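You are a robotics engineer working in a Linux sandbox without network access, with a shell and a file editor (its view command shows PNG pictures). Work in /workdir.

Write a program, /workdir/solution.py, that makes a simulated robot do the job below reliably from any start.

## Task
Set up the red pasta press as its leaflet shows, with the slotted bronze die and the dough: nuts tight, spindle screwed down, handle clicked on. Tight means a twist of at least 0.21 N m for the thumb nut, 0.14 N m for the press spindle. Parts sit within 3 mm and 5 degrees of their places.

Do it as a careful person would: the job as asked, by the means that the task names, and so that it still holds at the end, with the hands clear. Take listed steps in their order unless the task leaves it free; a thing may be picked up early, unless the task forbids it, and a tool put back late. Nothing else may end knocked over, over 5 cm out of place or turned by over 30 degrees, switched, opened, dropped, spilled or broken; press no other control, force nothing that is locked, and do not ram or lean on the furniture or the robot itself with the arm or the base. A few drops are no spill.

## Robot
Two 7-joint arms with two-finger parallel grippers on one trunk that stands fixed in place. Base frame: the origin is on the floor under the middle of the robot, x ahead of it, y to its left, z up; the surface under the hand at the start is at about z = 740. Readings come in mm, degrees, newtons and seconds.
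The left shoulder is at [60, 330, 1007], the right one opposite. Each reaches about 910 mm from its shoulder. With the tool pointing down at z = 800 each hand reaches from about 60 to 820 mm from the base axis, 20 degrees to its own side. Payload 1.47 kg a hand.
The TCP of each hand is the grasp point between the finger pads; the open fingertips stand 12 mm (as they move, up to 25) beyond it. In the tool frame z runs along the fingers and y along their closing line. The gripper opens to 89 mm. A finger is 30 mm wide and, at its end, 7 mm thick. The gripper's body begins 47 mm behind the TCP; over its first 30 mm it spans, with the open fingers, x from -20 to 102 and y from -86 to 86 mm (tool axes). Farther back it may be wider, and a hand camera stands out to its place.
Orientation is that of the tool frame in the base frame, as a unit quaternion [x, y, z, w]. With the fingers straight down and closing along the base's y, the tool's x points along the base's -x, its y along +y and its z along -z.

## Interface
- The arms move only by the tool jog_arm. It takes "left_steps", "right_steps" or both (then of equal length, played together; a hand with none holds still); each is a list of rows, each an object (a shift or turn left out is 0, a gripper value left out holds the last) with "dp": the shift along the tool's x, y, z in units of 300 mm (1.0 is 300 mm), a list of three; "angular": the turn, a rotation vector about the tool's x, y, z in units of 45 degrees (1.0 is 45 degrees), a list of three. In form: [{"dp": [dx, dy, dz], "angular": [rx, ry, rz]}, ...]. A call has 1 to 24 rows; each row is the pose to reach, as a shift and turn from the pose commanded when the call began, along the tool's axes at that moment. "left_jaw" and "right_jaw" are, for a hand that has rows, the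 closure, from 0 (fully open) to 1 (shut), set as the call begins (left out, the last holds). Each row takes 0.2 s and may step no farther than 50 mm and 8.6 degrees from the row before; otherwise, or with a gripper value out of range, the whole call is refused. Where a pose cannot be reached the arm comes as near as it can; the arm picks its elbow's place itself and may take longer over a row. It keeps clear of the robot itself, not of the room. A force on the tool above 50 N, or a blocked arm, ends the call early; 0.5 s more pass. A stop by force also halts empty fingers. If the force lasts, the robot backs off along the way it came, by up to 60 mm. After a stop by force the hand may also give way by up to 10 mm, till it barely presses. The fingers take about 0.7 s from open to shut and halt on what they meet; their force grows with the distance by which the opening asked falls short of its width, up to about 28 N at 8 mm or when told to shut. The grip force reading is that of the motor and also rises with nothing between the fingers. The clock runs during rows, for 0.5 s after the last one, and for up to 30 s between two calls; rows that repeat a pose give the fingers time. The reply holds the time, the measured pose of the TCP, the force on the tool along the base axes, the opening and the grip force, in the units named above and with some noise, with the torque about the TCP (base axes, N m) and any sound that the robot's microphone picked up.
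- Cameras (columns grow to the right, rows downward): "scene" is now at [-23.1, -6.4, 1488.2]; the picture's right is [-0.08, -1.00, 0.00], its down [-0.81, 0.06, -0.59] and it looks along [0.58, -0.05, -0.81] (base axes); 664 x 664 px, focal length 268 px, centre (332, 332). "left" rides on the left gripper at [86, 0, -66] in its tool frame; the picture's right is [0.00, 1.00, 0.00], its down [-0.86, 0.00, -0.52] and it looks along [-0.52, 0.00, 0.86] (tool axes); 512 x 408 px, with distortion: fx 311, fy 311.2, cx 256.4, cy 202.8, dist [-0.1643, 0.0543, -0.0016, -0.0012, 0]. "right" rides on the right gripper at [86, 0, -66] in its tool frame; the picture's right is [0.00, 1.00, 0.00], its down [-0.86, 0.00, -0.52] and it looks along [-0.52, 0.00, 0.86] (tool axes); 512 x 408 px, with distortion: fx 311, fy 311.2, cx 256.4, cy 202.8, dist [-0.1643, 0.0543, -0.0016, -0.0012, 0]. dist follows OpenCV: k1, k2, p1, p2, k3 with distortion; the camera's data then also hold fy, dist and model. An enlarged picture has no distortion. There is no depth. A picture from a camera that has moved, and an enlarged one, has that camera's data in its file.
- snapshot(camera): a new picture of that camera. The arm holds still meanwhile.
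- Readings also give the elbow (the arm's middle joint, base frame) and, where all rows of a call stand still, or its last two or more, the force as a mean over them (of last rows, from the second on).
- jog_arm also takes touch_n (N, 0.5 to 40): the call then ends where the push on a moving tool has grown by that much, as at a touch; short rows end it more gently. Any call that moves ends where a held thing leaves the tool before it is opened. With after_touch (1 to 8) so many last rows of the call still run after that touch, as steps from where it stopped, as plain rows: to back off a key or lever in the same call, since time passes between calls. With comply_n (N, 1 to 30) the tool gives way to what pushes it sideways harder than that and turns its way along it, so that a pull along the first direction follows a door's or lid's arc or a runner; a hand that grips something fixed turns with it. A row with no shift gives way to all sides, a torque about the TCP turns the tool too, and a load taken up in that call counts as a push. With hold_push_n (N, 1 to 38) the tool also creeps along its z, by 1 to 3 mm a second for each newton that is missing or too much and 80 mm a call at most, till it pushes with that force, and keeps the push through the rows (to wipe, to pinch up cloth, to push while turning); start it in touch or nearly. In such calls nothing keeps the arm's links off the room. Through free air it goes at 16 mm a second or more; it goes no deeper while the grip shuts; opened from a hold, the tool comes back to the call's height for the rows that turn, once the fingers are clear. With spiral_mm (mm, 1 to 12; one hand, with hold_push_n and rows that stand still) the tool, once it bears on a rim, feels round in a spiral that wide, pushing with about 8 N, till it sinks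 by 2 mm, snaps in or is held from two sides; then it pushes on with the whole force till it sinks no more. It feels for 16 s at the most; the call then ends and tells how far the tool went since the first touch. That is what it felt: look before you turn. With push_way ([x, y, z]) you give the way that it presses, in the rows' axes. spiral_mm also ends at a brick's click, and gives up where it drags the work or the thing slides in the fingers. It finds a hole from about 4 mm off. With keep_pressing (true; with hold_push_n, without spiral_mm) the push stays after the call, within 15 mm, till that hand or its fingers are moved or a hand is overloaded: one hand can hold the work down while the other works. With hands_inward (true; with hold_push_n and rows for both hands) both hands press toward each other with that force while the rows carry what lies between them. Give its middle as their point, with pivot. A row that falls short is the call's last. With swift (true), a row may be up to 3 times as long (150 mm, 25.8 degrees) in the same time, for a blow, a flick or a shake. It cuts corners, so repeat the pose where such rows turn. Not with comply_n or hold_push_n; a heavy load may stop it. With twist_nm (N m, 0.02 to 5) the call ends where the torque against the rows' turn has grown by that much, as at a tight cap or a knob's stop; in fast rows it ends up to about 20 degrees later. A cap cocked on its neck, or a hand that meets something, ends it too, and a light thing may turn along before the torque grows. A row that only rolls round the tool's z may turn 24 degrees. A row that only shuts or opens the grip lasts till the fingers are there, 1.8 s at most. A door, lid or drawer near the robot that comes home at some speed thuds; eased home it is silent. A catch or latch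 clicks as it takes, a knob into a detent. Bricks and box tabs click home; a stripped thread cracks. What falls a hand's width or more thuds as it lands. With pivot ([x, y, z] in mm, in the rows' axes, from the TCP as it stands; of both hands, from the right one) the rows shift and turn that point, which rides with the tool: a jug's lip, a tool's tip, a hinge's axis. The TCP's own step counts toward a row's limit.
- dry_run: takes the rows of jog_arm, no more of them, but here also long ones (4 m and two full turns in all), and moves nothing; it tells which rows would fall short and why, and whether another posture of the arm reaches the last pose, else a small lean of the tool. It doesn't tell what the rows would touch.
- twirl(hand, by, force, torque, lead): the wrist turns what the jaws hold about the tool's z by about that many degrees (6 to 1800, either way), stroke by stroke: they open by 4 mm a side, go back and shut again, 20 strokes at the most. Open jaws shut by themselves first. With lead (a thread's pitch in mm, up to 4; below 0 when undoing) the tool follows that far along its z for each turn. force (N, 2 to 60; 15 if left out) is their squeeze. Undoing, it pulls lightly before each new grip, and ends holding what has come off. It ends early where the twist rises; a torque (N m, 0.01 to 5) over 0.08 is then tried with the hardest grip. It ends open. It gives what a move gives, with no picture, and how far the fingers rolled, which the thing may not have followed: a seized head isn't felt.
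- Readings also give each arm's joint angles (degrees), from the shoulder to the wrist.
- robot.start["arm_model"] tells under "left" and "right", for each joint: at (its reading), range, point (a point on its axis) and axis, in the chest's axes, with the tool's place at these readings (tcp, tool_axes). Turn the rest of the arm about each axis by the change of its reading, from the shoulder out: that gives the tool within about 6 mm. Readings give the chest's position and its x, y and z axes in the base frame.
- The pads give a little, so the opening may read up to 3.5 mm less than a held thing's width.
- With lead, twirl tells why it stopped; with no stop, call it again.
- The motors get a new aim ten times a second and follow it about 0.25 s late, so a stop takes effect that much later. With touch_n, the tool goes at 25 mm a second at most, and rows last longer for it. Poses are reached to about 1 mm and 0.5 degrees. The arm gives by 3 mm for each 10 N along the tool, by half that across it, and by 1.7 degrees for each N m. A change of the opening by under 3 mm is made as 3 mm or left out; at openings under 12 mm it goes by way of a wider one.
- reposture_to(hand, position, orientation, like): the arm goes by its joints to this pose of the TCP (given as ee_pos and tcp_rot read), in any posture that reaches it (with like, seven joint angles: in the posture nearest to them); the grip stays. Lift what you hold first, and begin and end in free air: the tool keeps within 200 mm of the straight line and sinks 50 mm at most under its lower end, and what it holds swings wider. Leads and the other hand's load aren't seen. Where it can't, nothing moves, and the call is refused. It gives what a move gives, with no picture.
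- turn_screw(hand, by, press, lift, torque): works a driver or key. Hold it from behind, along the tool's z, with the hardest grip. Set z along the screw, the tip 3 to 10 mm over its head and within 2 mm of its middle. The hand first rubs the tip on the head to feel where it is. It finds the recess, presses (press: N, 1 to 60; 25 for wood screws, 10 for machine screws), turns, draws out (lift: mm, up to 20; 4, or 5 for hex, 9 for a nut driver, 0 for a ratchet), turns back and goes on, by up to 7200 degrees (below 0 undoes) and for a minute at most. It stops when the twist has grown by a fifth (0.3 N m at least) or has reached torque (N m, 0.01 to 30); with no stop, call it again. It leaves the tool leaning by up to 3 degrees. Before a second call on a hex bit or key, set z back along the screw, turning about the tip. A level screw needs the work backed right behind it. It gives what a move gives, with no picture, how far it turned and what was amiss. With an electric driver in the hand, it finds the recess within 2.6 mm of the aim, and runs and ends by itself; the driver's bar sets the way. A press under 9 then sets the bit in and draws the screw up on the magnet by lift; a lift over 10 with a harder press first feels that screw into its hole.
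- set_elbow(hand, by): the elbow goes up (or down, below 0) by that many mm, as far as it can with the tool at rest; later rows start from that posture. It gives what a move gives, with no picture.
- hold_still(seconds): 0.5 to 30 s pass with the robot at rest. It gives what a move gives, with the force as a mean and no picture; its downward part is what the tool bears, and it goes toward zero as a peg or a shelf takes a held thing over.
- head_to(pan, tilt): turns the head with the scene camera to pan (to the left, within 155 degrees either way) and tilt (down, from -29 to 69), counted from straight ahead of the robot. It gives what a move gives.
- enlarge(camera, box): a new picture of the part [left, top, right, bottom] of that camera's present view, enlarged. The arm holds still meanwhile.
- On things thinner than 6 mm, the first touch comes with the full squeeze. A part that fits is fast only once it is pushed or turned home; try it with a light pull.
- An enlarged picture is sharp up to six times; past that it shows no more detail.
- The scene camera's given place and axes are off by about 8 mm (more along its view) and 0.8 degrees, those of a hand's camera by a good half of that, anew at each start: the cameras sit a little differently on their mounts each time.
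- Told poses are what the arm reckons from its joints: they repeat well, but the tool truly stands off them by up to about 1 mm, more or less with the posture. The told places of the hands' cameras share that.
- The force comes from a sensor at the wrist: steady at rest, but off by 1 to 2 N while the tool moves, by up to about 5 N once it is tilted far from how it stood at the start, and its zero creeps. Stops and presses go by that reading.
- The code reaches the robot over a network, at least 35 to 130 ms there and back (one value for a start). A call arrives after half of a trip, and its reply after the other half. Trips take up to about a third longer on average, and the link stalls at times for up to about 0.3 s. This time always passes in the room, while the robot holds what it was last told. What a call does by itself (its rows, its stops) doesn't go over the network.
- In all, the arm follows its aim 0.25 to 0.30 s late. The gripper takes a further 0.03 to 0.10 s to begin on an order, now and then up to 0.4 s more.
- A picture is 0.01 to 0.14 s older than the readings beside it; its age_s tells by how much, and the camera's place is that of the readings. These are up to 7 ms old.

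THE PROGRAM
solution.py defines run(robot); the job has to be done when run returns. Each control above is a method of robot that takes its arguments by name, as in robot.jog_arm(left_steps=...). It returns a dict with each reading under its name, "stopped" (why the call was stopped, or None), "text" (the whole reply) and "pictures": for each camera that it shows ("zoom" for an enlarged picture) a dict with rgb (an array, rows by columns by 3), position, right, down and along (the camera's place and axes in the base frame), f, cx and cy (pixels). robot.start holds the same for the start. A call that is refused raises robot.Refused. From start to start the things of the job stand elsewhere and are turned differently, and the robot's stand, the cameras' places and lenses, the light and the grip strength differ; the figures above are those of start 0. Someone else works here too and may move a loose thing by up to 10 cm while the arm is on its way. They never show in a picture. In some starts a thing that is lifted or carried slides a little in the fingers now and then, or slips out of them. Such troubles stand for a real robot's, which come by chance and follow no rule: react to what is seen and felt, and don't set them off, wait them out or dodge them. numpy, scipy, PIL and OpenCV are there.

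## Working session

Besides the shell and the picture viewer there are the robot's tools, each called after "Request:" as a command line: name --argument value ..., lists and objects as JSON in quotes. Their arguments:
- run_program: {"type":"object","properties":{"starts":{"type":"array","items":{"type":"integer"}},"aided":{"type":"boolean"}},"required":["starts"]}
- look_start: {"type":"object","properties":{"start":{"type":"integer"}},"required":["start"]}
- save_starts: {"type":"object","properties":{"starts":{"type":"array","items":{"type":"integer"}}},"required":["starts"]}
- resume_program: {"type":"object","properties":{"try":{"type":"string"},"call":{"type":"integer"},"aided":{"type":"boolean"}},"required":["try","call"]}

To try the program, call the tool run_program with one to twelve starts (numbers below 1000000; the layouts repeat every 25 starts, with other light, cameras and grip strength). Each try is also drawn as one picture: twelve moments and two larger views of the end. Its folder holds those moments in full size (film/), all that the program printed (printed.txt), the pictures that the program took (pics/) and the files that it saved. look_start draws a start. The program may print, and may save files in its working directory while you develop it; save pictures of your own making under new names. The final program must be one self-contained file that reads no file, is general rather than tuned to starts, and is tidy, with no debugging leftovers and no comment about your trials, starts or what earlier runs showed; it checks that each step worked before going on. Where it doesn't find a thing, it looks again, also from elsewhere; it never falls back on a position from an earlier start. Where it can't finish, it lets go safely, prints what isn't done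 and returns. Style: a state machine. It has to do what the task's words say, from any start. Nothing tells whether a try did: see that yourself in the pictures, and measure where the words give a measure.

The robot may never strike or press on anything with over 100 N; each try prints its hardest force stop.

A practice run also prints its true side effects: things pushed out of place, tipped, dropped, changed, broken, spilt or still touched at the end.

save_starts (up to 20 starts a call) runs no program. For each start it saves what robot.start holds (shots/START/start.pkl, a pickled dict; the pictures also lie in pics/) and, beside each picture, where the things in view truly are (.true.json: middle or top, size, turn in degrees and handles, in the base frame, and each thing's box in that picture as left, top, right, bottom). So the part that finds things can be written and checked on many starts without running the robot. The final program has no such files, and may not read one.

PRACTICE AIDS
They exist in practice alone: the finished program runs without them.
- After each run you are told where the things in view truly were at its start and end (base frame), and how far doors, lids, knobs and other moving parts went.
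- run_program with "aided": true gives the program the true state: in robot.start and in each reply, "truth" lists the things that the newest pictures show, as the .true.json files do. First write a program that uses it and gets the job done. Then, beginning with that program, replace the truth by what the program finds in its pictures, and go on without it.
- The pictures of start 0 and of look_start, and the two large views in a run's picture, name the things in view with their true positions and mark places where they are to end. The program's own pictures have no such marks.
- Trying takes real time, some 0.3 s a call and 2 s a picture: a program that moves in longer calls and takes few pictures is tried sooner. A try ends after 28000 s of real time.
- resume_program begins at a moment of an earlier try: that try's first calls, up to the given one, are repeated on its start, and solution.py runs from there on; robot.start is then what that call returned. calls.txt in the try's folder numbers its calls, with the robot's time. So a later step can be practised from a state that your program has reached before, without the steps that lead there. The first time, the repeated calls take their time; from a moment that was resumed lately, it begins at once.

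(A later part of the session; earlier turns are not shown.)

```bash
cd /workdir/dev; sed -n 236,290p src/60_job.py; cat src/20_vision.py
```

```text
        beyond = 0 if self.shape in (DOUGH, PISTON) else 8 if step.lead else 3

        def foot():
            return self.held_pose()[2, 3] - TABLE

        def load():
            return (arm.force - free)[2]

        arm.settle_on(raised(9) @ near)
        if not arm.straight(near, 3.0, touch_n=3):
            arm.settle_on(near)
            arm.straight(raised(-beyond) @ tool, 2.0, touch_n=3)
        log('   touch', foot() - step.set, arm.force - free)  # dev
        for _ in range(0 if self.shape is DOUGH or foot() > step.entry - 1.2 else 16):
            if foot() < step.set + 0.8 or load() > (4 if step.lead else 14):
                break
            arm.straight(raised(-min(foot() - step.set + 0.5, 2.5)) @ arm.aim)
            log('   press', foot() - step.set, arm.force - free)  # dev
        if not step.lead:
            return foot() < step.inside
        self.stroke(self.held_pose(), self.grip, 90)
        turned_in = foot()
        for _ in range(10):  # A thread that has caught resists a light pull.
            if load() < -7 or foot() > turned_in + 3:
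                break
            arm.straight(raised(2.5) @ arm.aim)
            log('   pull', foot() - step.set, arm.force - free)  # dev
        return load() < -7

    def accept(self, part):
        """Takes the present step as done, with its part at this pose, and gives the next state."""
        self.table.things[self.step.name] = part
        self.done, self.fastened = self.done + 1, False
        self.troubles = self.fetches = 0
        for memory in [self.table.bumps] + [arm.balks for arm in self.arms]:
            memory.clear()
        return self.choose if self.done < len(STEPS) else self.finish

    def way_aside(self, name, limit=60.0):
        """The easiest way to bring a part to a roomier spot, or None."""
        if norm(self.table.free_spot(name)[:2] - self.table.things[name][:2, 3]) < 50:
            return None
        here = source(self.table, name)
        return cheapest(plan_transfer(self.arms, self.choices(name), [here, stop], limit)
                        for stop in stopovers(self.table, name, SHAPES[name].rests))

    def way_down(self):
        """The easiest way to lay the held part on the table, or None."""
        return cheapest(plan_transfer([self.arm], [self.grip], [stop])
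                        for stop in stopovers(self.table, self.name, self.shape.rests + self.shape.teeters))

    def start(self, name, transfer, then):
        """Sets out to carry a part."""
        self.name, self.transfer, self.then = name, transfer, then
        t = transfer  # dev
# ---------------------------------------------------------------- pictures

def sample(image, uv):
    """The image's values at these pixels."""
    flat = uv.reshape(len(uv), -1, 2).astype(np.float32)
    values = cv2.remap(image, flat, None, cv2.INTER_LINEAR, borderMode=cv2.BORDER_REPLICATE)
    return values.reshape(*uv.shape[:-1], -1)


class Camera:
    """What is learned about a hand camera: its colour cast, and the errors of its mount in the tool frame."""

    def __init__(self):
        self.shift, self.turn = np.zeros(3), np.zeros(3)
        self.cast = np.zeros(3, np.float32)


class View:
    """A picture of a hand camera, with the tool's pose and the fingers that stand in front of it."""

    def __init__(self, picture, camera, tool, width):
        self.rgb, self.camera, self.tool = picture['rgb'], camera, tool
        self.fingers = [s.at(tool) for s in finger_solids(width)]
        self.width = width  # dev
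        axes = np.array([picture['right'], picture['down'], picture['along']]).T
        self.mount = pose(CAMERA, Rotation.from_matrix(tool[:3, :3].T @ axes).as_rotvec(degrees=True))
        self.focal = np.array([picture['f'], picture.get('fy', picture['f'])])
        self.centre = np.array([picture['cx'], picture['cy']]) - 0.5
        self.lens = np.array(picture.get('dist', np.zeros(5)), float)
        self.size = np.array(self.rgb.shape[1::-1])
        self.blurred = {}

    @property
    def place(self):
        return self.tool @ pose(self.camera.shift, self.camera.turn) @ self.mount

    @property
    def eye(self):
        return self.place[:3, 3]

    def tones(self, blur=0.7):
        """The logarithm of the colours, so that steps don't depend on the light."""
        blur = round(blur * 2 + 0.01) / 2
        if blur not in self.blurred:
            self.blurred[blur] = np.log(cv2.GaussianBlur(self.rgb.astype(np.float32), (0, 0), blur) + 10)
        return self.blurred[blur]

    def project(self, points):
        local = moved(inv(self.place), points)
        x, y = np.moveaxis(np.clip(local[..., :2] / np.maximum(local[..., 2:], 1), -3, 3), -1, 0)
        k1, k2, p1, p2, k3 = self.lens
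        r = x * x + y * y
        gain = 1 + r * (k1 + r * (k2 + r * k3))
        bent = np.stack([x * gain + 2 * p1 * x * y + p2 * (r + 2 * x * x),
                         y * gain + 2 * p2 * x * y + p1 * (r + 2 * y * y)], -1)
        return bent * self.focal + self.centre

    def rays(self, uv):
        """The directions of these pixels in the camera's frame."""
        matrix = np.vstack([np.c_[np.diag(self.focal), self.centre], UP])
        flat = cv2.undistortPointsIter(np.reshape(uv, (-1, 1, 2)), matrix, self.lens, None, None, (3, 20, 1e-8))
        return np.c_[flat[:, 0], np.ones(len(flat))]

    def shows(self, points, solids=()):
        """Which points lie in the picture, hidden neither by the fingers nor by these solids."""
        uv = self.project(points)
        seen = np.all((uv > 3) & (uv < self.size - 4), axis=1)
        if seen.any() and self.fingers:
            seen[seen] = ~Solids(self.fingers + list(solids)).hide(points[seen], self.eye)
        return seen


class Trace:
    """The edges of a shape that one view shows, and the steps of colour across each of them."""

    def __init__(self, view, shape, T, reach, others):
        eye = view.eye
        points, tangents = shape.lines(T, eye)
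        seen = view.shows(points, shape.at(T) + others)
        seen &= norm(np.cross(tangents, unit(points - eye))) > 0.25
        self.view, self.points = view, points[seen]
        if len(self.points) < 5:
            self.points = self.points[:0]
            return
        self.uv = view.project(self.points)
        motion = np.stack([view.project(self.points + axis * 0.1) - self.uv for axis in np.eye(3)], -1) * 10
        along = unit(np.einsum('nij,nj->ni', motion, tangents[seen]))
        across = along[:, ::-1] * (-1, 1)
        self.scale = view.focal[0] / norm(self.points.mean(0) - eye)
        self.slope = np.einsum('ni,nij->nj', across, motion)
        blur = np.clip(reach * self.scale / 10, 0.7, 2.5)
        self.pitch = blur * 0.7
        half = int(max(reach * self.scale, 2.0) / self.pitch) + 2
        self.offsets = np.arange(-half, half + 1) * self.pitch
        line = self.uv[:, None] + self.offsets[:, None] * across[:, None]
        side = along[:, None] * max(1.0, 0.4 * shape.step * self.scale)
        tones = sum(sample(view.tones(blur), line + k * side) for k in (-1, 0, 1)) / 3
        step = norm(np.gradient(tones, axis=1)) / 0.7
        self.steps = step / (step + 0.08)

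    def nearest_edges(self):
        """For each point, the offset in pixels of the likeliest edge and a weight for it."""
        s = self.steps
        peaks = (s[:, 1:-1] >= s[:, :-2]) & (s[:, 1:-1] > s[:, 2:])
        merit = peaks * s[:, 1:-1] * np.exp(-(self.offsets[1:-1] / self.offsets[-1]) ** 2)
        rows, k = np.arange(len(s)), merit.argmax(1) + 1
        before, peak, after = s[rows, k - 1], s[rows, k], s[rows, k + 1]
        fraction = 0.5 * (before - after) / np.minimum(before - 2 * peak + after, -1e-6)
        found = peaks[rows, k - 1]
        return found * (self.offsets[k] + fraction * self.pitch), found * peak ** 2

    def support(self, shifts):
        """The summed edge strength, above the usual, that each shift of the shape would meet."""
        k = np.rint(shifts @ self.slope.T / self.pitch).astype(int) + len(self.offsets) // 2
        contrast = self.steps - self.steps.mean(1, keepdims=True)
        return contrast[np.arange(len(contrast)), np.clip(k, 0, len(self.offsets) - 1)].sum(-1)


def traces(views, shape, T, reach, others):
    every = (Trace(view, shape, T, reach, others) for view in views)
    return [trace for trace in every if len(trace.points)]


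def levers(trace, frame):
    """How the trace's edges move for a shift and a turn along the axes of frame."""
    axes, arms = frame[:3, :3], trace.points - frame[:3, 3]
    return np.c_[trace.slope @ axes, np.cross(arms, trace.slope) @ axes * np.pi / 180]


def robust_step(slopes, offsets, weights, widths, doubt, so_far):
    """The change of the unknowns that best explains the offsets, within their doubt."""
    doubt = np.maximum(doubt, 1e-4)
    step = np.zeros(len(doubt))
    for _ in range(4):
        w = weights / (1 + ((offsets - slopes @ step) / widths) ** 2) / widths ** 2 * 0.3
        step = np.linalg.solve(slopes.T @ (slopes * w[:, None]) + np.diag(doubt ** -2.0),
                               slopes.T @ (w * offsets) - so_far / doubt ** 2)
    return step


def fit(views, shape, T, doubt, others=(), axes=np.eye(4), reach=4.0):
    """Moves a shape onto its edges in the views. doubt: three shifts and three turns, along axes."""
    others, doubt = list(others), np.array(doubt, float)
    frame = axes.copy()
    found = traces(views, shape, T, reach, others)
    grid = [np.linspace(-reach, reach, 21) if d >= 1.5 else [0.0] for d in doubt[:3]]
    shifts = np.array(list(itertools.product(*grid))) @ frame[:3, :3].T
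    if found:
        T = pose(shifts[np.argmax(sum(trace.support(shifts) for trace in found))]) @ T
    total = np.zeros(6)
    for reach in (min(reach, 3.0), 2.0, 1.2, 1.0):
        found = traces(views, shape, T, reach, others)
        if not found:
            break
        frame[:3, 3] = moved(T, shape.middle)
        offsets, weights = np.hstack([trace.nearest_edges() for trace in found])
        widths = np.concatenate([np.full(len(t.points), t.offsets[-1] / 4) for t in found])
        step = robust_step(np.vstack([levers(t, frame) for t in found]), offsets, weights, widths, doubt, total)
        total += step
        T = frame @ pose(step[:3], step[3:]) @ inv(frame) @ T
    return T


def edge_score(views, shape, T, others=()):
    """How much stronger the edges are on the shape's outlines than beside them."""
    found = traces(views, shape, T, 6.0, list(others))
    count = sum(len(trace.points) for trace in found)
    return sum(trace.support(np.zeros(3)) for trace in found) / (count + 20)


def matched_rays(views):
    """For pairs of views, the rays to the features that both show."""
    sift = cv2.SIFT_create(contrastThreshold=0.015, enable_precise_upscale=True)
    features = []
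    for view in views:
        keys, marks = sift.detectAndCompute(cv2.cvtColor(view.rgb, cv2.COLOR_RGB2GRAY), None)
        rays = view.rays(np.array([key.pt for key in keys]))
        free = view.shows(moved(view.place, 300 * rays))
        features.append((view, rays[free], marks[free]))
    pairs = []
    for (one, rays_a, marks_a), (two, rays_b, marks_b) in itertools.combinations(features, 2):
        hits = [(best.queryIdx, best.trainIdx) for best, second in cv2.BFMatcher().knnMatch(marks_a, marks_b, k=2)
                if best.distance < 0.75 * second.distance]
        if len(hits) >= 5:
            a, b = np.transpose(hits)
            pairs.append((one, two, rays_a[a], rays_b[b]))
    return pairs


def crossings(pairs):
    """By how many pixels the matched rays miss each other, and where they come nearest."""
    misses, points = [], []
    for one, two, a, b in pairs:
        a, b, base = a @ one.place[:3, :3].T, b @ two.place[:3, :3].T, two.eye - one.eye
        normal = np.cross(a, b)
        misses.append(one.focal[0] * (normal @ base) / np.hypot(norm(np.cross(base, a)), norm(np.cross(base, b))))
        depth = np.sum(np.cross(base, b) * normal, 1) / (norm(normal) ** 2 + 1e-9)
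        points.append(one.eye + a * depth[:, None])
    return np.concatenate(misses), np.vstack(points)


MOUNT_DOUBT = 0.5


def calibrate_by_fingers(camera, views):
    """Finds the shift of a camera's mount. In the mean of its views only its own fingers stay sharp."""
    view = copy.copy(views[0])
    view.rgb, view.fingers, view.blurred = np.mean([v.rgb for v in views], axis=0), [], {}
    outline, doubt = FingerOutline(), (9, 9, 9, 0.5, 0.5, 0.5)
    starts = itertools.product((-9, 0, 9), (-9, 0, 9), range(-24, 25, 8))
    fits = [fit([view], outline, view.tool @ pose(view.mount[:3, :3] @ start), doubt, axes=view.tool, reach=6.0)
            for start in starts]
    best = max(fits, key=lambda T: edge_score([view], outline, T))
    log('  fingers', edge_score([view], outline, best))  # dev
    if edge_score([view], outline, best) < 0.26:
        raise Trouble('a camera does not make out its own fingers')
    camera.shift = camera.shift + (inv(best) @ view.tool)[:3, 3]


def calibrate_by_features(cameras, views):
    """Finds the turns of the cameras' mounts from the features in the views, and gives their places."""
    pairs = matched_rays(views)

    def misses(turns):
        for camera, turn in zip(cameras, turns.reshape(-1, 3)):
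            camera.turn = turn
        return np.r_[crossings(pairs)[0], 0.3 * turns / MOUNT_DOUBT]

    turns = np.zeros(3 * len(cameras))
    for width in (4.0, 1.0, 0.5):
        turns = least_squares(misses, turns, loss='cauchy', f_scale=width).x
    misses(turns)
    gaps, points = crossings(pairs)
    return points[np.abs(gaps) < 0.5]


def calibrate_by_shapes(cameras, views, things):
    """Refines the turns of the mounts together with the poses of things, a list of [shape, pose]."""
    first = 3 * len(cameras)
    doubt = np.r_[np.full(first, MOUNT_DOUBT), np.tile((5, 5, 0, 0, 0, 3), len(things))]
    for reach in (3.0, 2.0, 2.0):
        rows, edges = [], []
        for k, (shape, T) in enumerate(things):
            others = [s for j, (other, place) in enumerate(things) if j != k for s in other.at(place)]
            for trace in traces(views, shape, T, reach, others):
                row = np.zeros((len(trace.points), len(doubt)))
                row[:, 3 * cameras.index(trace.view.camera):][:, :3] = -levers(trace, trace.view.tool)[:, 3:]
                row[:, first + 6 * k:][:, :6] = levers(trace, pose(T[:3, 3]))
                rows.append(row)
                edges.append((*trace.nearest_edges(), np.full(len(row), trace.offsets[-1] / 4)))
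        so_far = np.r_[np.concatenate([camera.turn for camera in cameras]), np.zeros(6 * len(things))]
        step = robust_step(np.vstack(rows), *np.hstack(edges), doubt, so_far)
        for camera, change in zip(cameras, step[:first].reshape(-1, 3)):
            camera.turn = camera.turn + change
        for thing, change in zip(things, step[first:].reshape(-1, 6)):
            thing[1] = pose(change[:3]) @ about(thing[1][:3, 3], change[3:]) @ thing[1]
```

```bash
cd /workdir/dev; cat src/30_search.py src/10_shapes.py; cat t57.py; cat ed.py
```

```text
# ---------------------------------------------------------------- finding things

# Mean and spread of log red/green, log blue/green and log red, relative to the wooden top.
COLOURS = {
    'red': ((0.95, 0.27, -0.2), (0.35, 0.25, 0.7)),
    'bronze': ((0.12, -0.75, 0.15), (0.2, 0.28, 0.5)),
    'yellow': ((-0.2, -0.18, 0.42), (0.11, 0.19, 0.45)),
    'pine': ((-0.07, -0.14, 0.3), (0.09, 0.14, 0.35)),
    'steel': ((-0.32, 0.4, 0.2), (0.14, 0.15, 0.7)),
    'white': ((-0.3, 0.35, 0.55), (0.12, 0.15, 0.35)),
    'black': ((-0.2, 0.33, -1.3), (0.17, 0.2, 0.55)),
    'brown': ((0.08, 0.15, -0.8), (0.2, 0.2, 0.45)),
}


def likeness(tones, colour):
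    """How well these tones fit a colour, from 0 to 1."""
    mean, doubt = np.float32(COLOURS[colour])
    features = tones @ np.float32([[1, 0, 1], [-1, -1, 0], [0, 1, 0]])
    return np.exp(-0.5 * np.sum(((features - mean) / doubt) ** 2, -1))


def colour_score(views, shape, T, others=()):
    """How well the colours inside the shape's outline fit it, from 0 to 1."""
    known = np.isin(shape.colours, list(COLOURS))
    points, colours = moved(T, shape.skin[known]), shape.colours[known]
    total, count = 0.0, 5
    for view in views:
        seen = view.shows(points, shape.at(T) + list(others))
        for colour in set(colours[seen]):
            uv = view.project(points[seen & (colours == colour)])
            total += likeness(sample(view.tones(), uv) - view.camera.cast, colour).sum()
            count += len(uv)
    return total / count


def match(views, shape, T, others=()):
    """How well the views agree with the shape at this pose."""
    return edge_score(views, shape, T, others) * min(1.0, colour_score(views, shape, T, others) / 0.15)


class Atlas:
    """The views laid over each other on level planes. What is at a plane's height comes out sharp."""

    CELL, LEVEL, COARSE = 2.0, 3.0, 5

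    def __init__(self, views, solids=(), low=(280, -440), high=(860, 440)):
        self.views, self.solids, self.low = views, list(solids), np.array(low, float)
        self.knots = np.int32(np.subtract(high, low) / self.CELL / self.COARSE)
        self.size = self.knots * self.COARSE
        self.levels = {}

    def places(self):
        return self.low + self.CELL * np.moveaxis(np.indices(self.size), 0, -1)

    def distances(self, z, solids, enough):
        """A map of the distance from the solids at height z."""
        points = np.c_[self.places().reshape(-1, 2), np.full(self.size.prod(), z)]
        strips = [solids.distances(strip, enough) for strip in np.array_split(points, 30)]
        return np.concatenate(strips).reshape(self.size)

    def level(self, z):
        """Maps of the edges' directions, of their strength and of each colour, at height z."""
        z = TABLE + self.LEVEL * round((z - TABLE) / self.LEVEL)
        if z not in self.levels:
            cells = (np.indices(self.knots).reshape(2, -1).T + 0.5) * self.COARSE - 0.5
            knots = np.c_[self.low + self.CELL * cells, np.full(len(cells), z)]
            total, count = 0.0, 0.5
            for view in self.views:
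                coarse = np.c_[view.project(knots), view.shows(knots, self.solids)].reshape(*self.knots, 3)
                fine = cv2.resize(coarse.astype(np.float32), self.size[::-1].tolist())
                tones = sample(view.tones(1.0), fine[..., :2]) - view.camera.cast
                dx, dy = (cv2.Sobel(tones, -1, *order, scale=1 / 8) for order in ((0, 1), (1, 0)))
                xx, yy, xy = (cv2.transform(a * b, np.ones((1, 3))) for a, b in ((dx, dx), (dy, dy), (dx, dy)))
                edges = np.dstack([xx - yy, 2 * xy, xx + yy]) / (xx + yy + 0.01)[..., None]
                weight = fine[..., 2:] ** 2
                total, count = total + weight * np.dstack([edges, tones]), count + weight
            mean = total / count
            maps = {colour: likeness(total[..., 3:] / (count - 0.499), colour) for colour in COLOURS}
            self.levels[z] = {'cos': mean[..., 0].copy(), 'sin': mean[..., 1].copy(), 'busy': mean[..., 2], **maps}
        return self.levels[z]

    def scores(self, shape, T):
        """For each cell, how well the shape fits if T is shifted there."""
        eye = T[:3, 3] + 1000 * UP
        points, tangents = shape.lines(T, eye)
        body = Solids(shape.at(T))
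        level = np.flatnonzero(~body.hide(points, eye) & (np.abs(tangents[:, 2]) < 0.5))
        level = level[::1 + len(level) // 80]
        angles = 2 * np.arctan2(tangents[level, 1], tangents[level, 0])
        terms = [(p, name, -w / len(level)) for name, weights in (('cos', np.cos(angles)), ('sin', np.sin(angles)))
                 for p, w in zip(points[level], weights) if abs(w) > 0.2]
        skin = moved(T, shape.skin)
        top = np.flatnonzero(~body.hide(skin, eye) & np.isin(shape.colours, list(COLOURS)))
        top = top[::1 + len(top) // 25]
        terms += [(skin[k], shape.colours[k], 0.5 / len(top)) for k in top]
        pad = 60
        total = np.zeros(self.size + 2 * pad, np.float32)
        for point, name, weight in terms:
            i, j = pad - np.rint(point[:2] / self.CELL).astype(int)
            total[i:i + self.size[0], j:j + self.size[1]] += np.float32(weight) * self.level(point[2])[name]
        return total[pad:-pad, pad:-pad]

    def candidates(self, shape, tilt, floor, allowed, count):
        """The likeliest poses of the shape, resting at this tilt on a floor, in the allowed cells."""
        rest = shape.resting(tilt)
        span = 360 if tilt % 180 else 360 / shape.folds if shape.folds else 1
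        step = np.degrees(4.0 / norm(moved(rest, shape.points)[:, :2]).max())
        poses = [raised(floor) @ spun(yaw) @ rest for yaw in spread(0, span, step)]
        best, which = np.full(self.size, -1.0), np.zeros(self.size, int)
        for k, T in enumerate(poses):
            score = self.scores(shape, T)
            which[score > best] = k
            best = np.maximum(best, score)
        best[~allowed] = -1
        peaks = np.argwhere((best == maximum_filter(best, 9)) & allowed)
        peaks = sorted(peaks, key=lambda cell: -best[tuple(cell)])[:count]
        return [pose((*(self.low + self.CELL * cell), 0)) @ poses[which[tuple(cell)]] for cell in peaks]


# ---------------------------------------------------------------- the things and the hand

class Shape:
    """A rigid thing that stands on z = 0, as it does in the press.

    rims: the circles (radius, z) that pictures show; all edges of its solids unless given.
    folds: its symmetry round z, 0 for a turned part.
    rests: the tilts in which it can rest, the usual one first.
    propped: further tilts, in which it is found with one end on something low or balanced on a rim.
    teeters: tilts from which it falls into the next lower rest.
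    Tilts are about x if it has folds, else about y.
    """

    def __init__(self, solids, rims=None, holes=(), folds=0, rests=(0,), propped=(), teeters=(), step=3.0):
        self.solids, self.folds, self.step = solids, folds, step
        self.rests, self.propped, self.teeters = rests, propped, teeters
        lines = [s.edges(step) for s in solids] if rims is None else []
        for x, y, z, radius in [(0, 0, z, radius) for radius, z in rims or ()] + list(holes):
            points, tangents = circle(radius, min(step, radius / 3))
            lines.append((points + (x, y, z), tangents))
        self.points, self.tangents = map(np.vstack, zip(*lines))
        skins = [s.skin(2 * step) for s in solids]
        self.skin = np.vstack(skins)
        self.colours = np.concatenate([[s.colour] * len(p) for s, p in zip(solids, skins)])
        self.hull = np.vstack([s.edges(7.0)[0] for s in solids] + [s.skin(11.0) for s in solids])
        self.middle = UP * self.hull[:, 2].max() / 2
        self.radius = norm(self.hull - self.middle).max()

    def at(self, T):
        return [s.at(T) for s in self.solids]

    def lines(self, T, eye):
        """Points and tangents of its edges and outlines at pose T, for a view from eye."""
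        flanks = [s.flanks(moved(inv(T), eye), self.step) for s in self.solids]
        points, tangents = map(np.vstack, zip((self.points, self.tangents), *flanks))
        return moved(T, points), tangents @ T[:3, :3].T

    def resting(self, tilt):
        """Its pose at this tilt on the plane z = 0, with its middle over the origin."""
        T = pose(turn=(tilt, 0, 0) if self.folds else (0, tilt, 0)) @ pose(-self.middle)
        return raised(-moved(T, self.hull)[:, 2].min()) @ T

    def rivals(self, T):
        """The other ways to rest at about this place that look much the same from above."""
        place = pose((*moved(T, self.middle)[:2], moved(T, self.hull)[:, 2].min()))
        yaw, stands = heading(T[:, 0 if self.folds else 2]), abs(T[2, 2]) > 0.95
        poses = [place @ spun(yaw + turn) @ self.resting(tilt) for tilt in self.rests + self.propped
                 for turn in ((0,) if stands else (0, 180)) if stands == (tilt % 180 == 0)]
        return [other for other in poses if other[:3, 2] @ T[:3, 2] < 0.995]

    def alike(self, T):
        """The poses that can't be told from T."""
        if self.folds:
            return [T @ spun(yaw) for yaw in np.arange(0, 360, 360 / self.folds)]
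        level = T @ spun(heading(T[2, :2])) if abs(T[2, 2]) < 0.95 else T
        return [level @ spun(yaw) for yaw in range(0, 360, 10)]


class Lump(Shape):
    """A cylinder with rounded ends, which shows nothing but its outline."""

    def __init__(self, radius, height, rounding, colour):
        self.rounding = rounding
        super().__init__([rod(radius, (rounding, height - rounding), colour),
                          rod(radius - 0.8 * rounding, (0, height), colour)], rests=(0, 90), teeters=(20,))

    def lines(self, T, eye):
        body, eye = self.solids[0], moved(inv(T), eye)
        ring, along = circle(body.half[0] - self.rounding, self.step)
        lines = [body.flanks(eye, self.step)]
        for end in (-1, 1):
            core = ring + self.middle + UP * end * body.half[2]
            outward = unit(np.cross(along, core - eye))
            outward *= np.sign(outward[:, 2:]) * end
            shown = np.sum(outward * ring, axis=1) > 0
            lines.append(((core + self.rounding * outward)[shown], along[shown]))
        points, tangents = map(np.vstack, zip(*lines))
        return moved(T, points), tangents @ T[:3, :3].T


POST = 55.0
PRESS = Shape(
    [box((-79, 79), (-48.5, 48.5), (0, 11.5), 'red'), box((-68, 68), (-36, 36), (62, 74), 'red'),
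     rod(33, (74, 79), 'red', 27)]
    + [rod(r, z, c, at=(x, 0)) for x in (-POST, POST)
       for r, z, c in ((11, (11.5, 62), 'red'), (6.5, (74, 175.3), None), (4, (175.3, 200.3), 'steel'))]
    + [rod(5, (11.5, 15.5), 'steel', at=(x, y)) for x in (-68, 68) for y in (-38, 38)],
    holes=[(0, 0, 74, 17)], folds=2, step=4.0)
BLOCK = Shape([box((-50, 50), (-95, 95), (0, 26), 'pine')], holes=[(0, 0, 26, 7)], folds=2, step=5.0)
SPARE_DIE = Shape([rod(25, (0, 18), 'white')])
DIE = Shape([rod(25, (0, 18), 'bronze')], [(25, 1), (25, 16.7), (23.9, 18)], rests=(0, 90), teeters=(25,))
BARREL = Shape([rod(28.8, (0, 16), 'steel', 25), rod(24.4, (16, 75), 'steel', 20.7)],
               [(28.8, 0), (28.8, 16), (24.4, 75), (20.7, 73.5)], rests=(0, 94.3, 180), teeters=(20,))
DOUGH = Lump(19.2, 50.0, 4.0, 'yellow')
PISTON = Shape([rod(20.4, (0, 10), 'black'), rod(9.9, (10, 28), 'steel')],
               [(20.4, 0.5), (20.4, 10), (9.2, 27.7)], rests=(0, 123, 180), propped=(90,), teeters=(25, 40), step=2.0)
BRIDGE = Shape([box((-70, 70), (-14, 14), (0, 14), 'red')],
               holes=[(-POST, 0, 14, 4.7), (POST, 0, 14, 4.7), (0, 0, 14, 6.5)], folds=2, rests=(0, 90), teeters=(50,))
NUT = Shape([rod(13.8, (4, 15), 'bronze', 4.15), rod(9, (0, 4), 'bronze', 4.15)],
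            [(13.8, 4), (13.8, 15), (4.15, 15), (9, 0), (9, 4), (5, 0)], rests=(0, 90, 180), teeters=(25, 98), step=2.0)
SPINDLE = Shape([rod(6, (0, 50.5), 'steel'), rod(14, (50.5, 64.2), 'steel'), rod(6, (64.2, 76), 'steel')],
                [(5.5, 0.5), (14, 50.5), (14, 64.2), (4.8, 76)], rests=(81,), propped=(94,), step=2.0)
BAR = pose((0, 0, 20.3), (0, 90, 0))
HANDLE = Shape([rod(12.8, (0, 29.4), 'steel'), rod(8.8, (-49, 49), 'brown').at(BAR), rod(7, (-52, 52), 'brown').at(BAR)],
               folds=2, rests=(0, 90, 180), teeters=(22, 105), step=2.5)


OPEN = 88.9
CAMERA = np.array([86.0, 0.0, -66.0])


def fingertip(width):
    """How far the fingertips stand beyond the TCP at this opening."""
    return np.sqrt(55.0 ** 2 - (width / 2 - 9) ** 2) - 30.0


def finger_solids(width):
    """Both fingers with their links, in the tool frame."""
    tip = pose((0, width / 2, fingertip(width)))
    link = tip @ pose((0, 8, -45), (44, 0, 0))
    finger = [box((-15, 15), (0, 7), (-42, 0)).at(tip), box((-10, 10), (7, 14), (-42, -10)).at(tip),
              box((-14, 14), (-9, 9), (-28, 3)).at(link), box((-7, 7), (-12, 12), (-50, -28)).at(link)]
    return finger + [s.at(spun(180)) for s in finger]


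class FingerOutline:
    """The edges that the wide open fingers show to their own camera, in the tool frame."""

    SEGMENTS = [((14, 7.8, -2), (14, 7.8, -11)), ((14, 3, -1.45), (14, 6.5, -1.45)), ((11, 0, -2), (-11, 0, -2)),
                ((-13.5, -0.5, -5), (-13.5, -0.5, -34)), ((9, 12.6, -14), (9, 12.6, -34))]
    step, middle = 1.5, np.zeros(3)

    def at(self, T):
        return []

    def lines(self, T, eye):
        ends = np.add(self.SEGMENTS, (0, OPEN / 2, fingertip(OPEN)))
        points, tangents = zip(*[(a + share * (b - a), unit(b - a)) for a, b in np.vstack([ends, ends * (1, -1, 1)])
                                 for share in spread(0, 1, self.step / norm(b - a))])
        return moved(T, points), tangents @ T[:3, :3].T


PALM = [box((-25, 25), (-50, 50), (-80, -47)), box((-32, 32), (-56, 56), (-115, -80)),
        box((-38, 38), (-48, 48), (-150, -115)), box((-58, -32), (-17, 17), (-120, -79)),
        box((-66, 13), (-14, 14), (-14, 14)).at(pose((91, 0, -84), (0, -32, 0)))]


@functools.lru_cache(maxsize=None)
def hand_points(width):
    """Points over the hand's skin at this opening, in the tool frame."""
    fine = [s.edges(7.0)[0] for s in finger_solids(width)] + [s.skin(11.0) for s in finger_solids(width)]
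    coarse = [s.edges(11.0)[0] for s in PALM] + [s.skin(16.0) for s in PALM]
    return np.vstack(fine + coarse)


Grip = collections.namedtuple('Grip', 'tool width cost')
PITCHES = (0, 8, 15, 25, 35, 45, 55, 70, 85, 100, 125, 140, 180)


def grips(shape, spots):
    """The ways to hold a shape, as tool poses in its frame, the plainest first.

    spots: (pose with y along the closing line, width, depths of the fingertips past it, cost).
    Where room is short, the pads may also hold a spot off their middle.
    """
    found, body = [], Solids(shape.solids)
    for spot, width, depths, cost in spots:
        for pitch, depth in itertools.product({p * s for p in PITCHES for s in (1, -1)} - {-180}, depths):
            for aside in (0, -7, 7) if depth > 0 and not spot[0, 3] else (0,):
                tool = spot @ pose(turn=(0, 180 + pitch, 0)) @ pose((aside, 0, depth - fingertip(width)))
                if body.clearance(moved(tool, hand_points(width + 1))) > 0:
                    found.append(Grip(tool, width, cost + (depths[0] - depth) / 4 + abs(aside) / 2))
    return sorted(found, key=lambda grip: grip.cost + grip.tool[2, 2])


def pushes(height):
    """Tool poses in which the shut fingertips bear on the axis at this height."""
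    return [Grip(pose((0, 0, height), (0, 180 + pitch, 0)) @ pose((-14 * np.sign(pitch), 0, -fingertip(0))), 0, 0)
            for pitch in (0, -8, 8, -15, 15, -25, 25, -35, 35)]


from rec import *
import os
def tot(vs,sh,T,o):
    f=traces(vs,sh,T,6.0,list(o)); return sum(t.support(np.zeros(3)) for t in f), sum(len(t.points) for t in f)
rows=collections.defaultdict(list)
for run in sorted(os.listdir('/workdir/runs')):
    if run[:3] not in ('029','030','031','032','033','034') or not os.path.exists(f'/workdir/runs/{run}/rec.pkl'): continue
    for r in records(run,'fetch','first nut,second nut,piston,barrel,handle,spindle'):
        sh=SHAPES[r['name']]; vs=views(r); o=solids(r['others'])
        T=fit(vs,sh,r['T'],RESTING,o,reach=6.); s,n=tot(vs[1:],sh,T,o)
        if s/(n+20)<.08: continue
        rv=[tot(vs[1:],sh,fit(vs,sh,X,RESTING,o,reach=6.),o) for X in sh.rivals(r['T'])]
        if not rv: continue
        s2,n2=max(rv)
        rows[r['name'].split()[-1],round(tilt_of(T),-1)].append((round(s2/s,2),round(s2/(n2+20)/(s/(n+20)),2),run[1:3]+'_'+run[9:],round(r['t'])))
for k,v in sorted(rows.items()):
    v=sorted(v,reverse=True); print(k,len(v),'median',v[len(v)//2][:2]); print('    ',*[f'{a:.2f}/{b:.2f}({c}@{d})' for a,b,c,d in v[:12]])
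def sub(f,a,b,n=1):
    f=f if '/' in f or f.endswith('.py') else [x for x in __import__('glob').glob('/workdir/dev/src/*.py') if f in x.split('/')[-1]][0]
    s=open(f).read(); assert s.count(a)>=1,(f,a); open(f,'w').write(s.replace(a,b) if n==0 else s.replace(a,b,n))
def between(f,a,b,new):
    f=[x for x in __import__('glob').glob('/workdir/dev/src/*.py') if f in x.split('/')[-1]][0]
    s=open(f).read(); i=s.index(a); j=s.index(b,i) if b else len(s); open(f,'w').write(s[:i]+new+s[j:])
```

```bash
cd /workdir/dev; sed -n 288,335p src/60_job.py; cat src/40_arm.py src/50_plan.py
```

```text
        """Sets out to carry a part."""
        self.name, self.transfer, self.then = name, transfer, then
        t = transfer  # dev
        log('   plan', name, t.arm.side, then.__name__, 'cost', float(t.grip.cost), t.pick.cost, t.place.cost, 'w', t.grip.width, t.pick.opening, t.place.opening, t.arm.coords(t.pick.part @ t.grip.tool).round(), t.arm.coords(t.place.part @ t.grip.tool).round())  # dev
        return self.fetch

    # The states.

    def survey(self):
        """Photographs the table from many sides and finds all that is loose on it."""
        table, step = self.table, self.step
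        views = [view for arm in self.arms for view in self.photograph(arm, SURVEY)]
        self.name, self.surveys = step.name, self.surveys + 1
        cameras, keep = [arm.camera for arm in self.arms], ['press'] + [step.name for step in STEPS[:self.done]]
        if 'press' not in table.things:
            table.learn(cameras, views)
            table.take_stock(views, keep)
            table.refine(cameras, views)
            log('  cameras', *[np.r_[c.shift, c.turn] for c in cameras], self.table.things['press'][:3, 3], heading(self.table.things['press'][:, 0]))  # dev
            return self.make_room
        others = [s for name in keep for s in SHAPES[name].at(table.things[name])]
        flips = [about(self.shape.middle, (tilt, 0, 0)) for tilt in {0} | {180} & set(self.shape.rests)]
        tries = [fit(views, self.shape, self.goal(step, height) @ flip, LEANING, others, reach=reach)
                 for height in np.arange(step.home, step.entry + 4, 4) for flip in flips for reach in (4.0, 11.0)]
        score, part = best_of((match(views, self.shape, T, others), T) for T in tries)
        log('  in press', score, part[:3, 3] - self.goal(step, step.home)[:3, 3], part[:3, 2])  # dev
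        if score > LIKELY:
            table.things[step.name] = part
            keep.append(step.name)
        table.take_stock(views, keep)
        if score <= LIKELY or not self.sits(part, step.set):
            return self.make_room
        self.fastened = self.fastened and self.sits(part, step.home)
        return self.fasten if self.is_loose else self.accept(part)

    def search(self):
        """Looks for the missing part farther out, on either side."""
        for arm in self.arms[::-1]:
            low, high = sorted((0, 760 * arm.sign))
            self.table.find(self.name, Atlas(self.photograph(arm, SEARCH), self.table.solids(), (160, low), (860, high)))
            if self.name in self.table.things:
                return self.choose
        raise Trouble('it is not to be seen')

    def make_room(self):
        """Lays a part aside early if it will be hard to get at in its turn, or else what hems it in."""
        table = future = self.table
        loose = [step for step in STEPS[self.done:] if step.name in table.things]
# ---------------------------------------------------------------- the arms

DOWN = pose(turn=(0, 180, 0))


def tool_pose(coords):
    """The tool's pose from its position, its lean about x and y, and its yaw."""
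    return pose(coords[:3], (*coords[3:5], 0)) @ spun(coords[5]) @ DOWN


def gap(A, B):
    """The distance and the angle between two poses."""
    return norm(A[:3, 3] - B[:3, 3]), norm(turn_of(inv(A) @ B))


class Arm:
    """One arm with its gripper and camera."""

    UPPER, FORE, WRIST, OFFSET = 297.7, 351.2, 247.0, 76.0
    SPAN, THICK = 644.0, 62.0
    AT_EASE = [0, -28, 0, 117, 0, 92, 0]

    def __init__(self, robot, side):
        self.robot, self.side, self.sign = robot, side, 1 if side == 'left' else -1
        self.shoulder = np.add(robot.start['chest position'], (60, 330 * self.sign, 0))
        self.other_shoulder = self.shoulder - (0, 660 * self.sign, 0)
        self.camera = Camera()
        self.heard, self.balks = '', []
        self.note(robot.start)
        self.aim = self.tcp

    def note(self, reply):
        turn = Rotation.from_quat(reply[self.side + '_tcp_rot']).as_rotvec(degrees=True)
        self.tcp = pose(reply[self.side + '_ee_pos'], turn)
        self.width = reply[self.side + '_gripper_width']
        self.grips_something = reply[self.side + '_finger_force'] > 1 and self.width > 5
        self.force, self.torque = np.array(reply[self.side + '_force']), np.array(reply[self.side + '_torque'])
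        self.joints = reply[self.side + '_joint angles']
        self.heard += ''.join(line for line in reply['text'].splitlines() if line.startswith('heard'))
        self.reply = reply  # dev

    def twist(self, T):
        """The torque on the tool about the vertical through T, in N m."""
        return (self.torque + np.cross((self.tcp - T)[:3, 3] / 1000, self.force))[2]

    def contact(self, force, torque):
        """The point at which the hand touches, judged by what was added to this force and torque."""
        force, torque = self.force - force, self.torque - torque
        points = moved(self.tcp, hand_points(round(self.width)))
        miss = norm(np.cross(points - self.tcp[:3, 3], force) - 1000 * torque) / max(norm(force), 1.0)
        return points[np.argmin(miss + points[:, 2] / 2)]

    def wrist(self, T):
        return T[:3, 3] - self.WRIST * T[:3, 2]

    def forearm(self, T):
        """For a tool pose: the wrist joint's place, seen from the shoulder, and the forearm's direction."""
        z, line = T[:3, 2], self.wrist(T) - self.shoulder
        line = line - self.OFFSET * unit(line - (line @ z) * z)
        span = norm(line)
        droop = np.arccos(min(1.0, (span ** 2 + self.FORE ** 2 - self.UPPER ** 2) / (2 * span * self.FORE)))
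        slope = np.arcsin(line[2] / span) - droop
        return line, np.append(unit(line[:2]) * np.cos(slope), np.sin(slope))

    def posture(self, T):
        """For a tool pose: the reach to spare, the wrist's roll, and its bend down from the forearm."""
        line, way = self.forearm(T)
        bend = np.degrees(np.arcsin(way[2]) - np.arcsin(T[2, 2].clip(-1, 1)))
        return self.SPAN - norm(line), heading(-way @ T[:3, :2]) % 360, bend

    def clearance(self, T, points, obstacles, enough=15.0):
        """How far these points of the tool, its wrist and the forearm keep from the obstacles."""
        line, way = self.forearm(T)
        bones = np.vstack([moved(T, np.outer((-195, -225, -255), UP)),
                           self.shoulder + line - np.outer((0, 50, 100, 150, 200), way)])
        return min(obstacles.clearance(moved(T, points), enough),
                   obstacles.clearance(bones, enough + self.THICK) - self.THICK)

    def reaches(self, T):
        spare, roll, bend = self.posture(T)
        return spare >= 0 and 22 < roll < 338 and bend > 10 and norm(self.wrist(T) - self.other_shoulder) > 300

    def balks_near(self, T):
        """How often the arm has fallen short of a pose like T."""
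        return sum(norm(self.wrist(T) - self.wrist(other)) < 60 for other in self.balks)

    def within_reach(self, T):
        """T, leaned away from the shoulder as far as the reach demands."""
        outward = unit(np.cross(T[:3, 3] - self.shoulder, UP))
        for _ in range(12):
            spare = self.posture(T)[0]
            if spare >= 0:
                break
            T = about(T[:3, 3], outward * (0.1 - spare / 4.5)) @ T
        return T

    def coords(self, T):
        """Position, lean and yaw of T, the yaw counted on without a jump inside the wrist's range."""
        lean = swing(-UP, T[:3, 2])
        yaw = heading(-(pose(turn=-lean) @ T)[:3, 0])
        rough = heading(T[:3, 3] - self.shoulder) + self.posture(T)[1]
        return np.r_[T[:3, 3], lean[:2], rough + (yaw - rough + 180) % 360 - 180]

    def play(self, poses, opening=None, **options):
        """Runs the tool through the poses. Tells whether a touch or a twist ended the move."""
        if opening is not None:
            options[self.side + '_jaw'] = float(np.clip(1 - opening / OPEN, 0, 1))
        poses, held = list(poses) + [poses[-1]] * 2, self.width
        while poses:
            part, poses = poses[:20], poses[20:]
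            steps = [inv(self.aim) @ T for T in part]
            rows = [{'dp': (S[:3, 3] / 300).tolist(), 'angular': (turn_of(S) / 45).tolist()} for S in steps]
            reply = self.robot.jog_arm(**{self.side + '_steps': rows}, **options)
            self.note(reply)
            stop, self.aim = reply['stopped'] or '', self.tcp
            if 'asked' in stop:
                return True
            if 'left the tool' in stop and (opening is not None or abs(self.width - held) < 3):
                log('   false alarm', self.width)  # dev
                poses = part[1 + np.argmin([sum(gap(self.tcp, T)) for T in part]):] + poses
            elif stop or 'short by' in reply['text']:
                log('   text:', [l for l in reply['text'].splitlines() if not l.startswith(('left_', 'right_', 'chest', 'head '))], self.joints)  # dev
                self.balks += [] if 'left the tool' in stop else (part + poses)[-1:]
                raise Trouble(stop or 'the arm fell short')
            elif poses:
                self.aim = part[-1]
        return False

    def straight(self, goal, step=12.0, **options):
        """Moves along a line, by at most step mm a row."""
        distance, angle = gap(self.aim, goal)
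        start, end = self.coords(self.aim), self.coords(goal)
        shares = np.linspace(0, 1, int(max(distance / step, angle / min(step / 2, 7.0))) + 2)[1:]
        return self.play([tool_pose(start + share * (end - start)) for share in shares], **options)

    def settle_on(self, goal):
        """Takes out what is left between the tool and a goal close by."""
        for _ in range(3):
            distance, angle = gap(self.tcp, goal)
            if distance < 0.25 and angle < 0.25:
                break
            self.straight(goal, 5.0)

    def set_jaws(self, opening):
        self.play([self.aim] * 2, opening)

    def is_twisted(self):
        """Whether the elbow has wandered far to one side."""
        return abs(self.joints[2]) > 35

    def untwist(self):
        turn = Rotation.from_matrix(self.tcp[:3, :3]).as_quat()
        self.note(self.robot.reposture_to(hand=self.side, position=self.tcp[:3, 3].tolist(),
                                          orientation=turn.tolist(), like=self.AT_EASE))
        self.aim = self.tcp

    def view(self, picture):
        return View(picture, self.camera, self.tcp, self.width)

    def look(self):
        return self.view(self.robot.snapshot(camera=self.side)['pictures'][self.side])

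    def look_closer(self, wide, points, margin=8.0):
        """An enlarged view of the part of the wide view that holds these points."""
        uv = wide.project(points)
        border = margin * wide.focal[0] / norm(points.mean(0) - wide.eye)
        low = np.clip(uv.min(0) - border, 0, wide.size - 60)
        high = np.clip(uv.max(0) + border, low + 60, wide.size)
        reply = self.robot.enlarge(camera=self.side, box=np.r_[low, high].astype(int).tolist())
        return self.view(reply['pictures']['zoom'])


# ---------------------------------------------------------------- planning

Hold = collections.namedtuple('Hold', 'cost part opening')
Transfer = collections.namedtuple('Transfer', 'cost arm grip pick place')
Route = collections.namedtuple('Route', 'rows room')
BACK = 45.0
MOST_LEAN = 60.0


def lean_of(T):
    return np.degrees(np.arccos(np.clip(-T[..., 2, 2], -1, 1)))


def tilt_of(T):
    return 180 - lean_of(T)


def lean_cost(lean):
    return lean / 15 + max(0, lean - 50) / 2


def stroke_room(arm, part, grip, most=300):
    """How far the arm can turn a part clockwise from this pose."""
    for angle in range(10, most + 1, 10):
        if not arm.reaches(part @ spun(-angle) @ grip.tool):
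            return angle - 10
    return most


class Station:
    """A place where a part is taken or left. It rates the ways of holding the part there.

    rise: how far the part has to go straight up. turn: the clockwise turn that is wanted there.
    """

    def __init__(self, table, name, poses, rise=20.0, turn=0):
        self.table, self.poses, self.rise, self.turn = table, np.array(poses), rise, turn
        self.obstacles, self.tilt = table.obstacles(name), tilt_of(self.poses[0])
        self.leans, self.known = {}, {}

    def least_cost(self, grip):
        key = grip.tool.tobytes()
        if key not in self.leans:
            self.leans[key] = lean_of(self.poses @ grip.tool).min()
        return lean_cost(self.leans[key]) if self.leans[key] < MOST_LEAN else np.inf

    def best(self, arm, grip):
        """The best hold with this arm and grip; its cost is infinite if there is none."""
        key = arm.side, grip.tool.tobytes()
            best = Hold(np.inf, None, None)
            for cost, k in sorted((self.ease(arm, grip, part), k) for k, part in enumerate(self.poses)):
                for play, extra in ((16, 0.0), (7, 0.8)):
                    if cost + extra < best.cost:
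                        opening = min(grip.width + play, OPEN)
                        total = cost + extra + self.tightness(arm, self.poses[k] @ grip.tool, grip.width, opening)
                        best = Hold(total, self.poses[k], opening) if total < best.cost else best
            self.known[key] = best

    def ease(self, arm, grip, part):
        """The cost of the arm's posture."""
        tool = part @ grip.tool
        top = raised(self.rise) @ tool
        if lean_of(tool) > MOST_LEAN or not (arm.reaches(tool) and arm.reaches(top)):
            return np.inf
        spare, roll, _ = arm.posture(top)
        cost = lean_cost(lean_of(tool)) + max(0, 12 - spare) / 8 + 6 * arm.balks_near(tool)
        if self.turn:
            room = stroke_room(arm, part, grip, self.turn)
            return cost + 3 * (1 - room / self.turn) if room >= 40 else np.inf
        return cost + abs(roll - 180) / 300

    def tightness(self, arm, tool, width, opening):
        """The cost of what stands near the hand as it comes, shuts and goes."""
        shut, wide = hand_points(round(width)), hand_points(round(opening))
        if min(arm.clearance(tool, points, self.obstacles, 2) for points in (shut, wide)) < 1.2:
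            return np.inf
        way = [(arm.within_reach(tool @ raised(-back)), wide) for back in (10, 25, BACK)]
        way += [(arm.within_reach(raised(up) @ tool), shut) for up in (12, 30, 60)]
        room = min(arm.clearance(T, points, self.obstacles, 10) for T, points in way)
        if room < 2:
            return np.inf
        hand = moved(tool, wide)
        bumps = sum(Solids([bump]).clearance(hand) < 1 for bump in self.table.bumps)
        return (10 - room) / 2 + max(0, 8 - self.table.from_clutter(hand)) / 4 + 10 * bumps


def plan_transfer(arms, choices, stations, limit=60.0):
    """The cheapest arm and grip that do at all these stations, with their holds, or None."""
    best = None
    for grip, arm in itertools.product(choices, arms):
        costs, holds = [station.least_cost(grip) for station in stations], []
        for k, station in enumerate(stations):
            if grip.cost + sum(costs) < limit:
                holds.append(station.best(arm, grip))
                costs[k] = holds[k].cost
        if grip.cost + sum(costs) < limit:
            limit = grip.cost + sum(costs)
            best = Transfer(limit, arm, grip, holds[0], holds[-1])
    return best


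def cheapest(transfers):
    return min(filter(None, transfers), key=lambda transfer: transfer.cost, default=None)


def source(table, name):
    """The station where a part lies now."""
    return Station(table, name, SHAPES[name].alike(table.things[name]))


def stopovers(table, name, tilts, drop=0.0):
    """Stations for laying a part down on a free spot, or drop above it, at these tilts and in every direction."""
    shape, spot = SHAPES[name], pose(table.free_spot(name) + drop * UP)
    return [Station(table, name, shape.alike(spot @ spun(yaw) @ shape.resting(tilt))) for tilt in tilts
            for yaw in range(0, 360 if tilt % 180 else 180 if shape.folds else 1, 30)]


def headroom(T, points):
    """How far these points of the tool are above whatever may have been put on the table unseen."""
    return moved(T, points)[:, 2].min() - TABLE - 85


def sweep(arm, start, goal, points, obstacles):
    """Rows from start to goal, shorter where it is tight, and the least clearance on the way."""
    first, last = arm.coords(start), arm.coords(goal)
    length = max(norm((last - first)[:3]), 6 * norm((last - first)[3:]), 1e-3)
    share, rows, rooms = 0.0, [start], [arm.clearance(start, points, obstacles, 35)]
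    while share < 1:
        step = np.clip(1.2 * min(rooms[-1], headroom(rows[-1], points) + 20), 6, 42) / length
        for _ in range(8):
            T = arm.within_reach(tool_pose(first + min(1.0, share + step) * (last - first)))
            if gap(rows[-1], T)[1] < 7.5:
                break
            step *= 0.7
        share += step
        rows.append(T)
        rooms.append(arm.clearance(T, points, obstacles, 35))
    return Route(rows, min(rooms))


def joined(*routes):
    return Route(routes[0].rows[:1] + [T for route in routes for T in route.rows[1:]], min(r.room for r in routes))


def arch(arm, goal, points, obstacles):
    """Rows that go up, across and down to the goal, no higher than needed to pass well clear."""
    start, spans = arm.aim, []
    far = max(norm((goal - start)[:2, 3]), 2 * gap(start, goal)[1]) > 30
    lowest = max(T[2, 3] - far * min(0, headroom(T, points)) for T in (start, goal))
    for height in np.arange(lowest, max(lowest + 1, 1150), 25):
        over_start, over_goal = (arm.within_reach(raised(height - T[2, 3]) @ T) for T in (start, goal))
        spans.append(sweep(arm, over_start, over_goal, points, obstacles))
        if spans[-1].room >= 20:
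            break
    across = max(spans, key=lambda span: span.room)
    return joined(sweep(arm, start, across.rows[0], points, obstacles), across,
                  sweep(arm, across.rows[-1], goal, points, obstacles))


def plan_route(arm, goal, points, obstacles, laden):
    """Rows to the goal. A laden hand rather comes in from the side than over the top of the press."""
    best = arch(arm, goal, points, obstacles)
    if best.room < min(0.0, arm.clearance(arm.aim, points, obstacles) - 2):
        log('   route', best.room)  # dev
        raise Trouble('there is no clear way')

    def effort(route):
        places = np.array(route.rows)[:, :3, 3]
        return places[:, 2].max() + 0.1 * norm(np.diff(places, axis=0)).sum()

    inner = arm.within_reach(raised(10) @ goal)
    if laden and max(T[2, 3] for T in best.rows) > inner[2, 3] + 40:
        for offset in circle(120, 60)[0]:
            entry = sweep(arm, arm.within_reach(pose(offset) @ inner), inner, points, obstacles)
            if entry.room > 5.5 and arm.reaches(entry.rows[0]):
                route = joined(arch(arm, entry.rows[0], points, obstacles), entry,
                               sweep(arm, inner, goal, points, obstacles))
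                if route.room > min(5.5, best.room - 0.5) and effort(route) < effort(best):
                    best = route
    return best.rows
```

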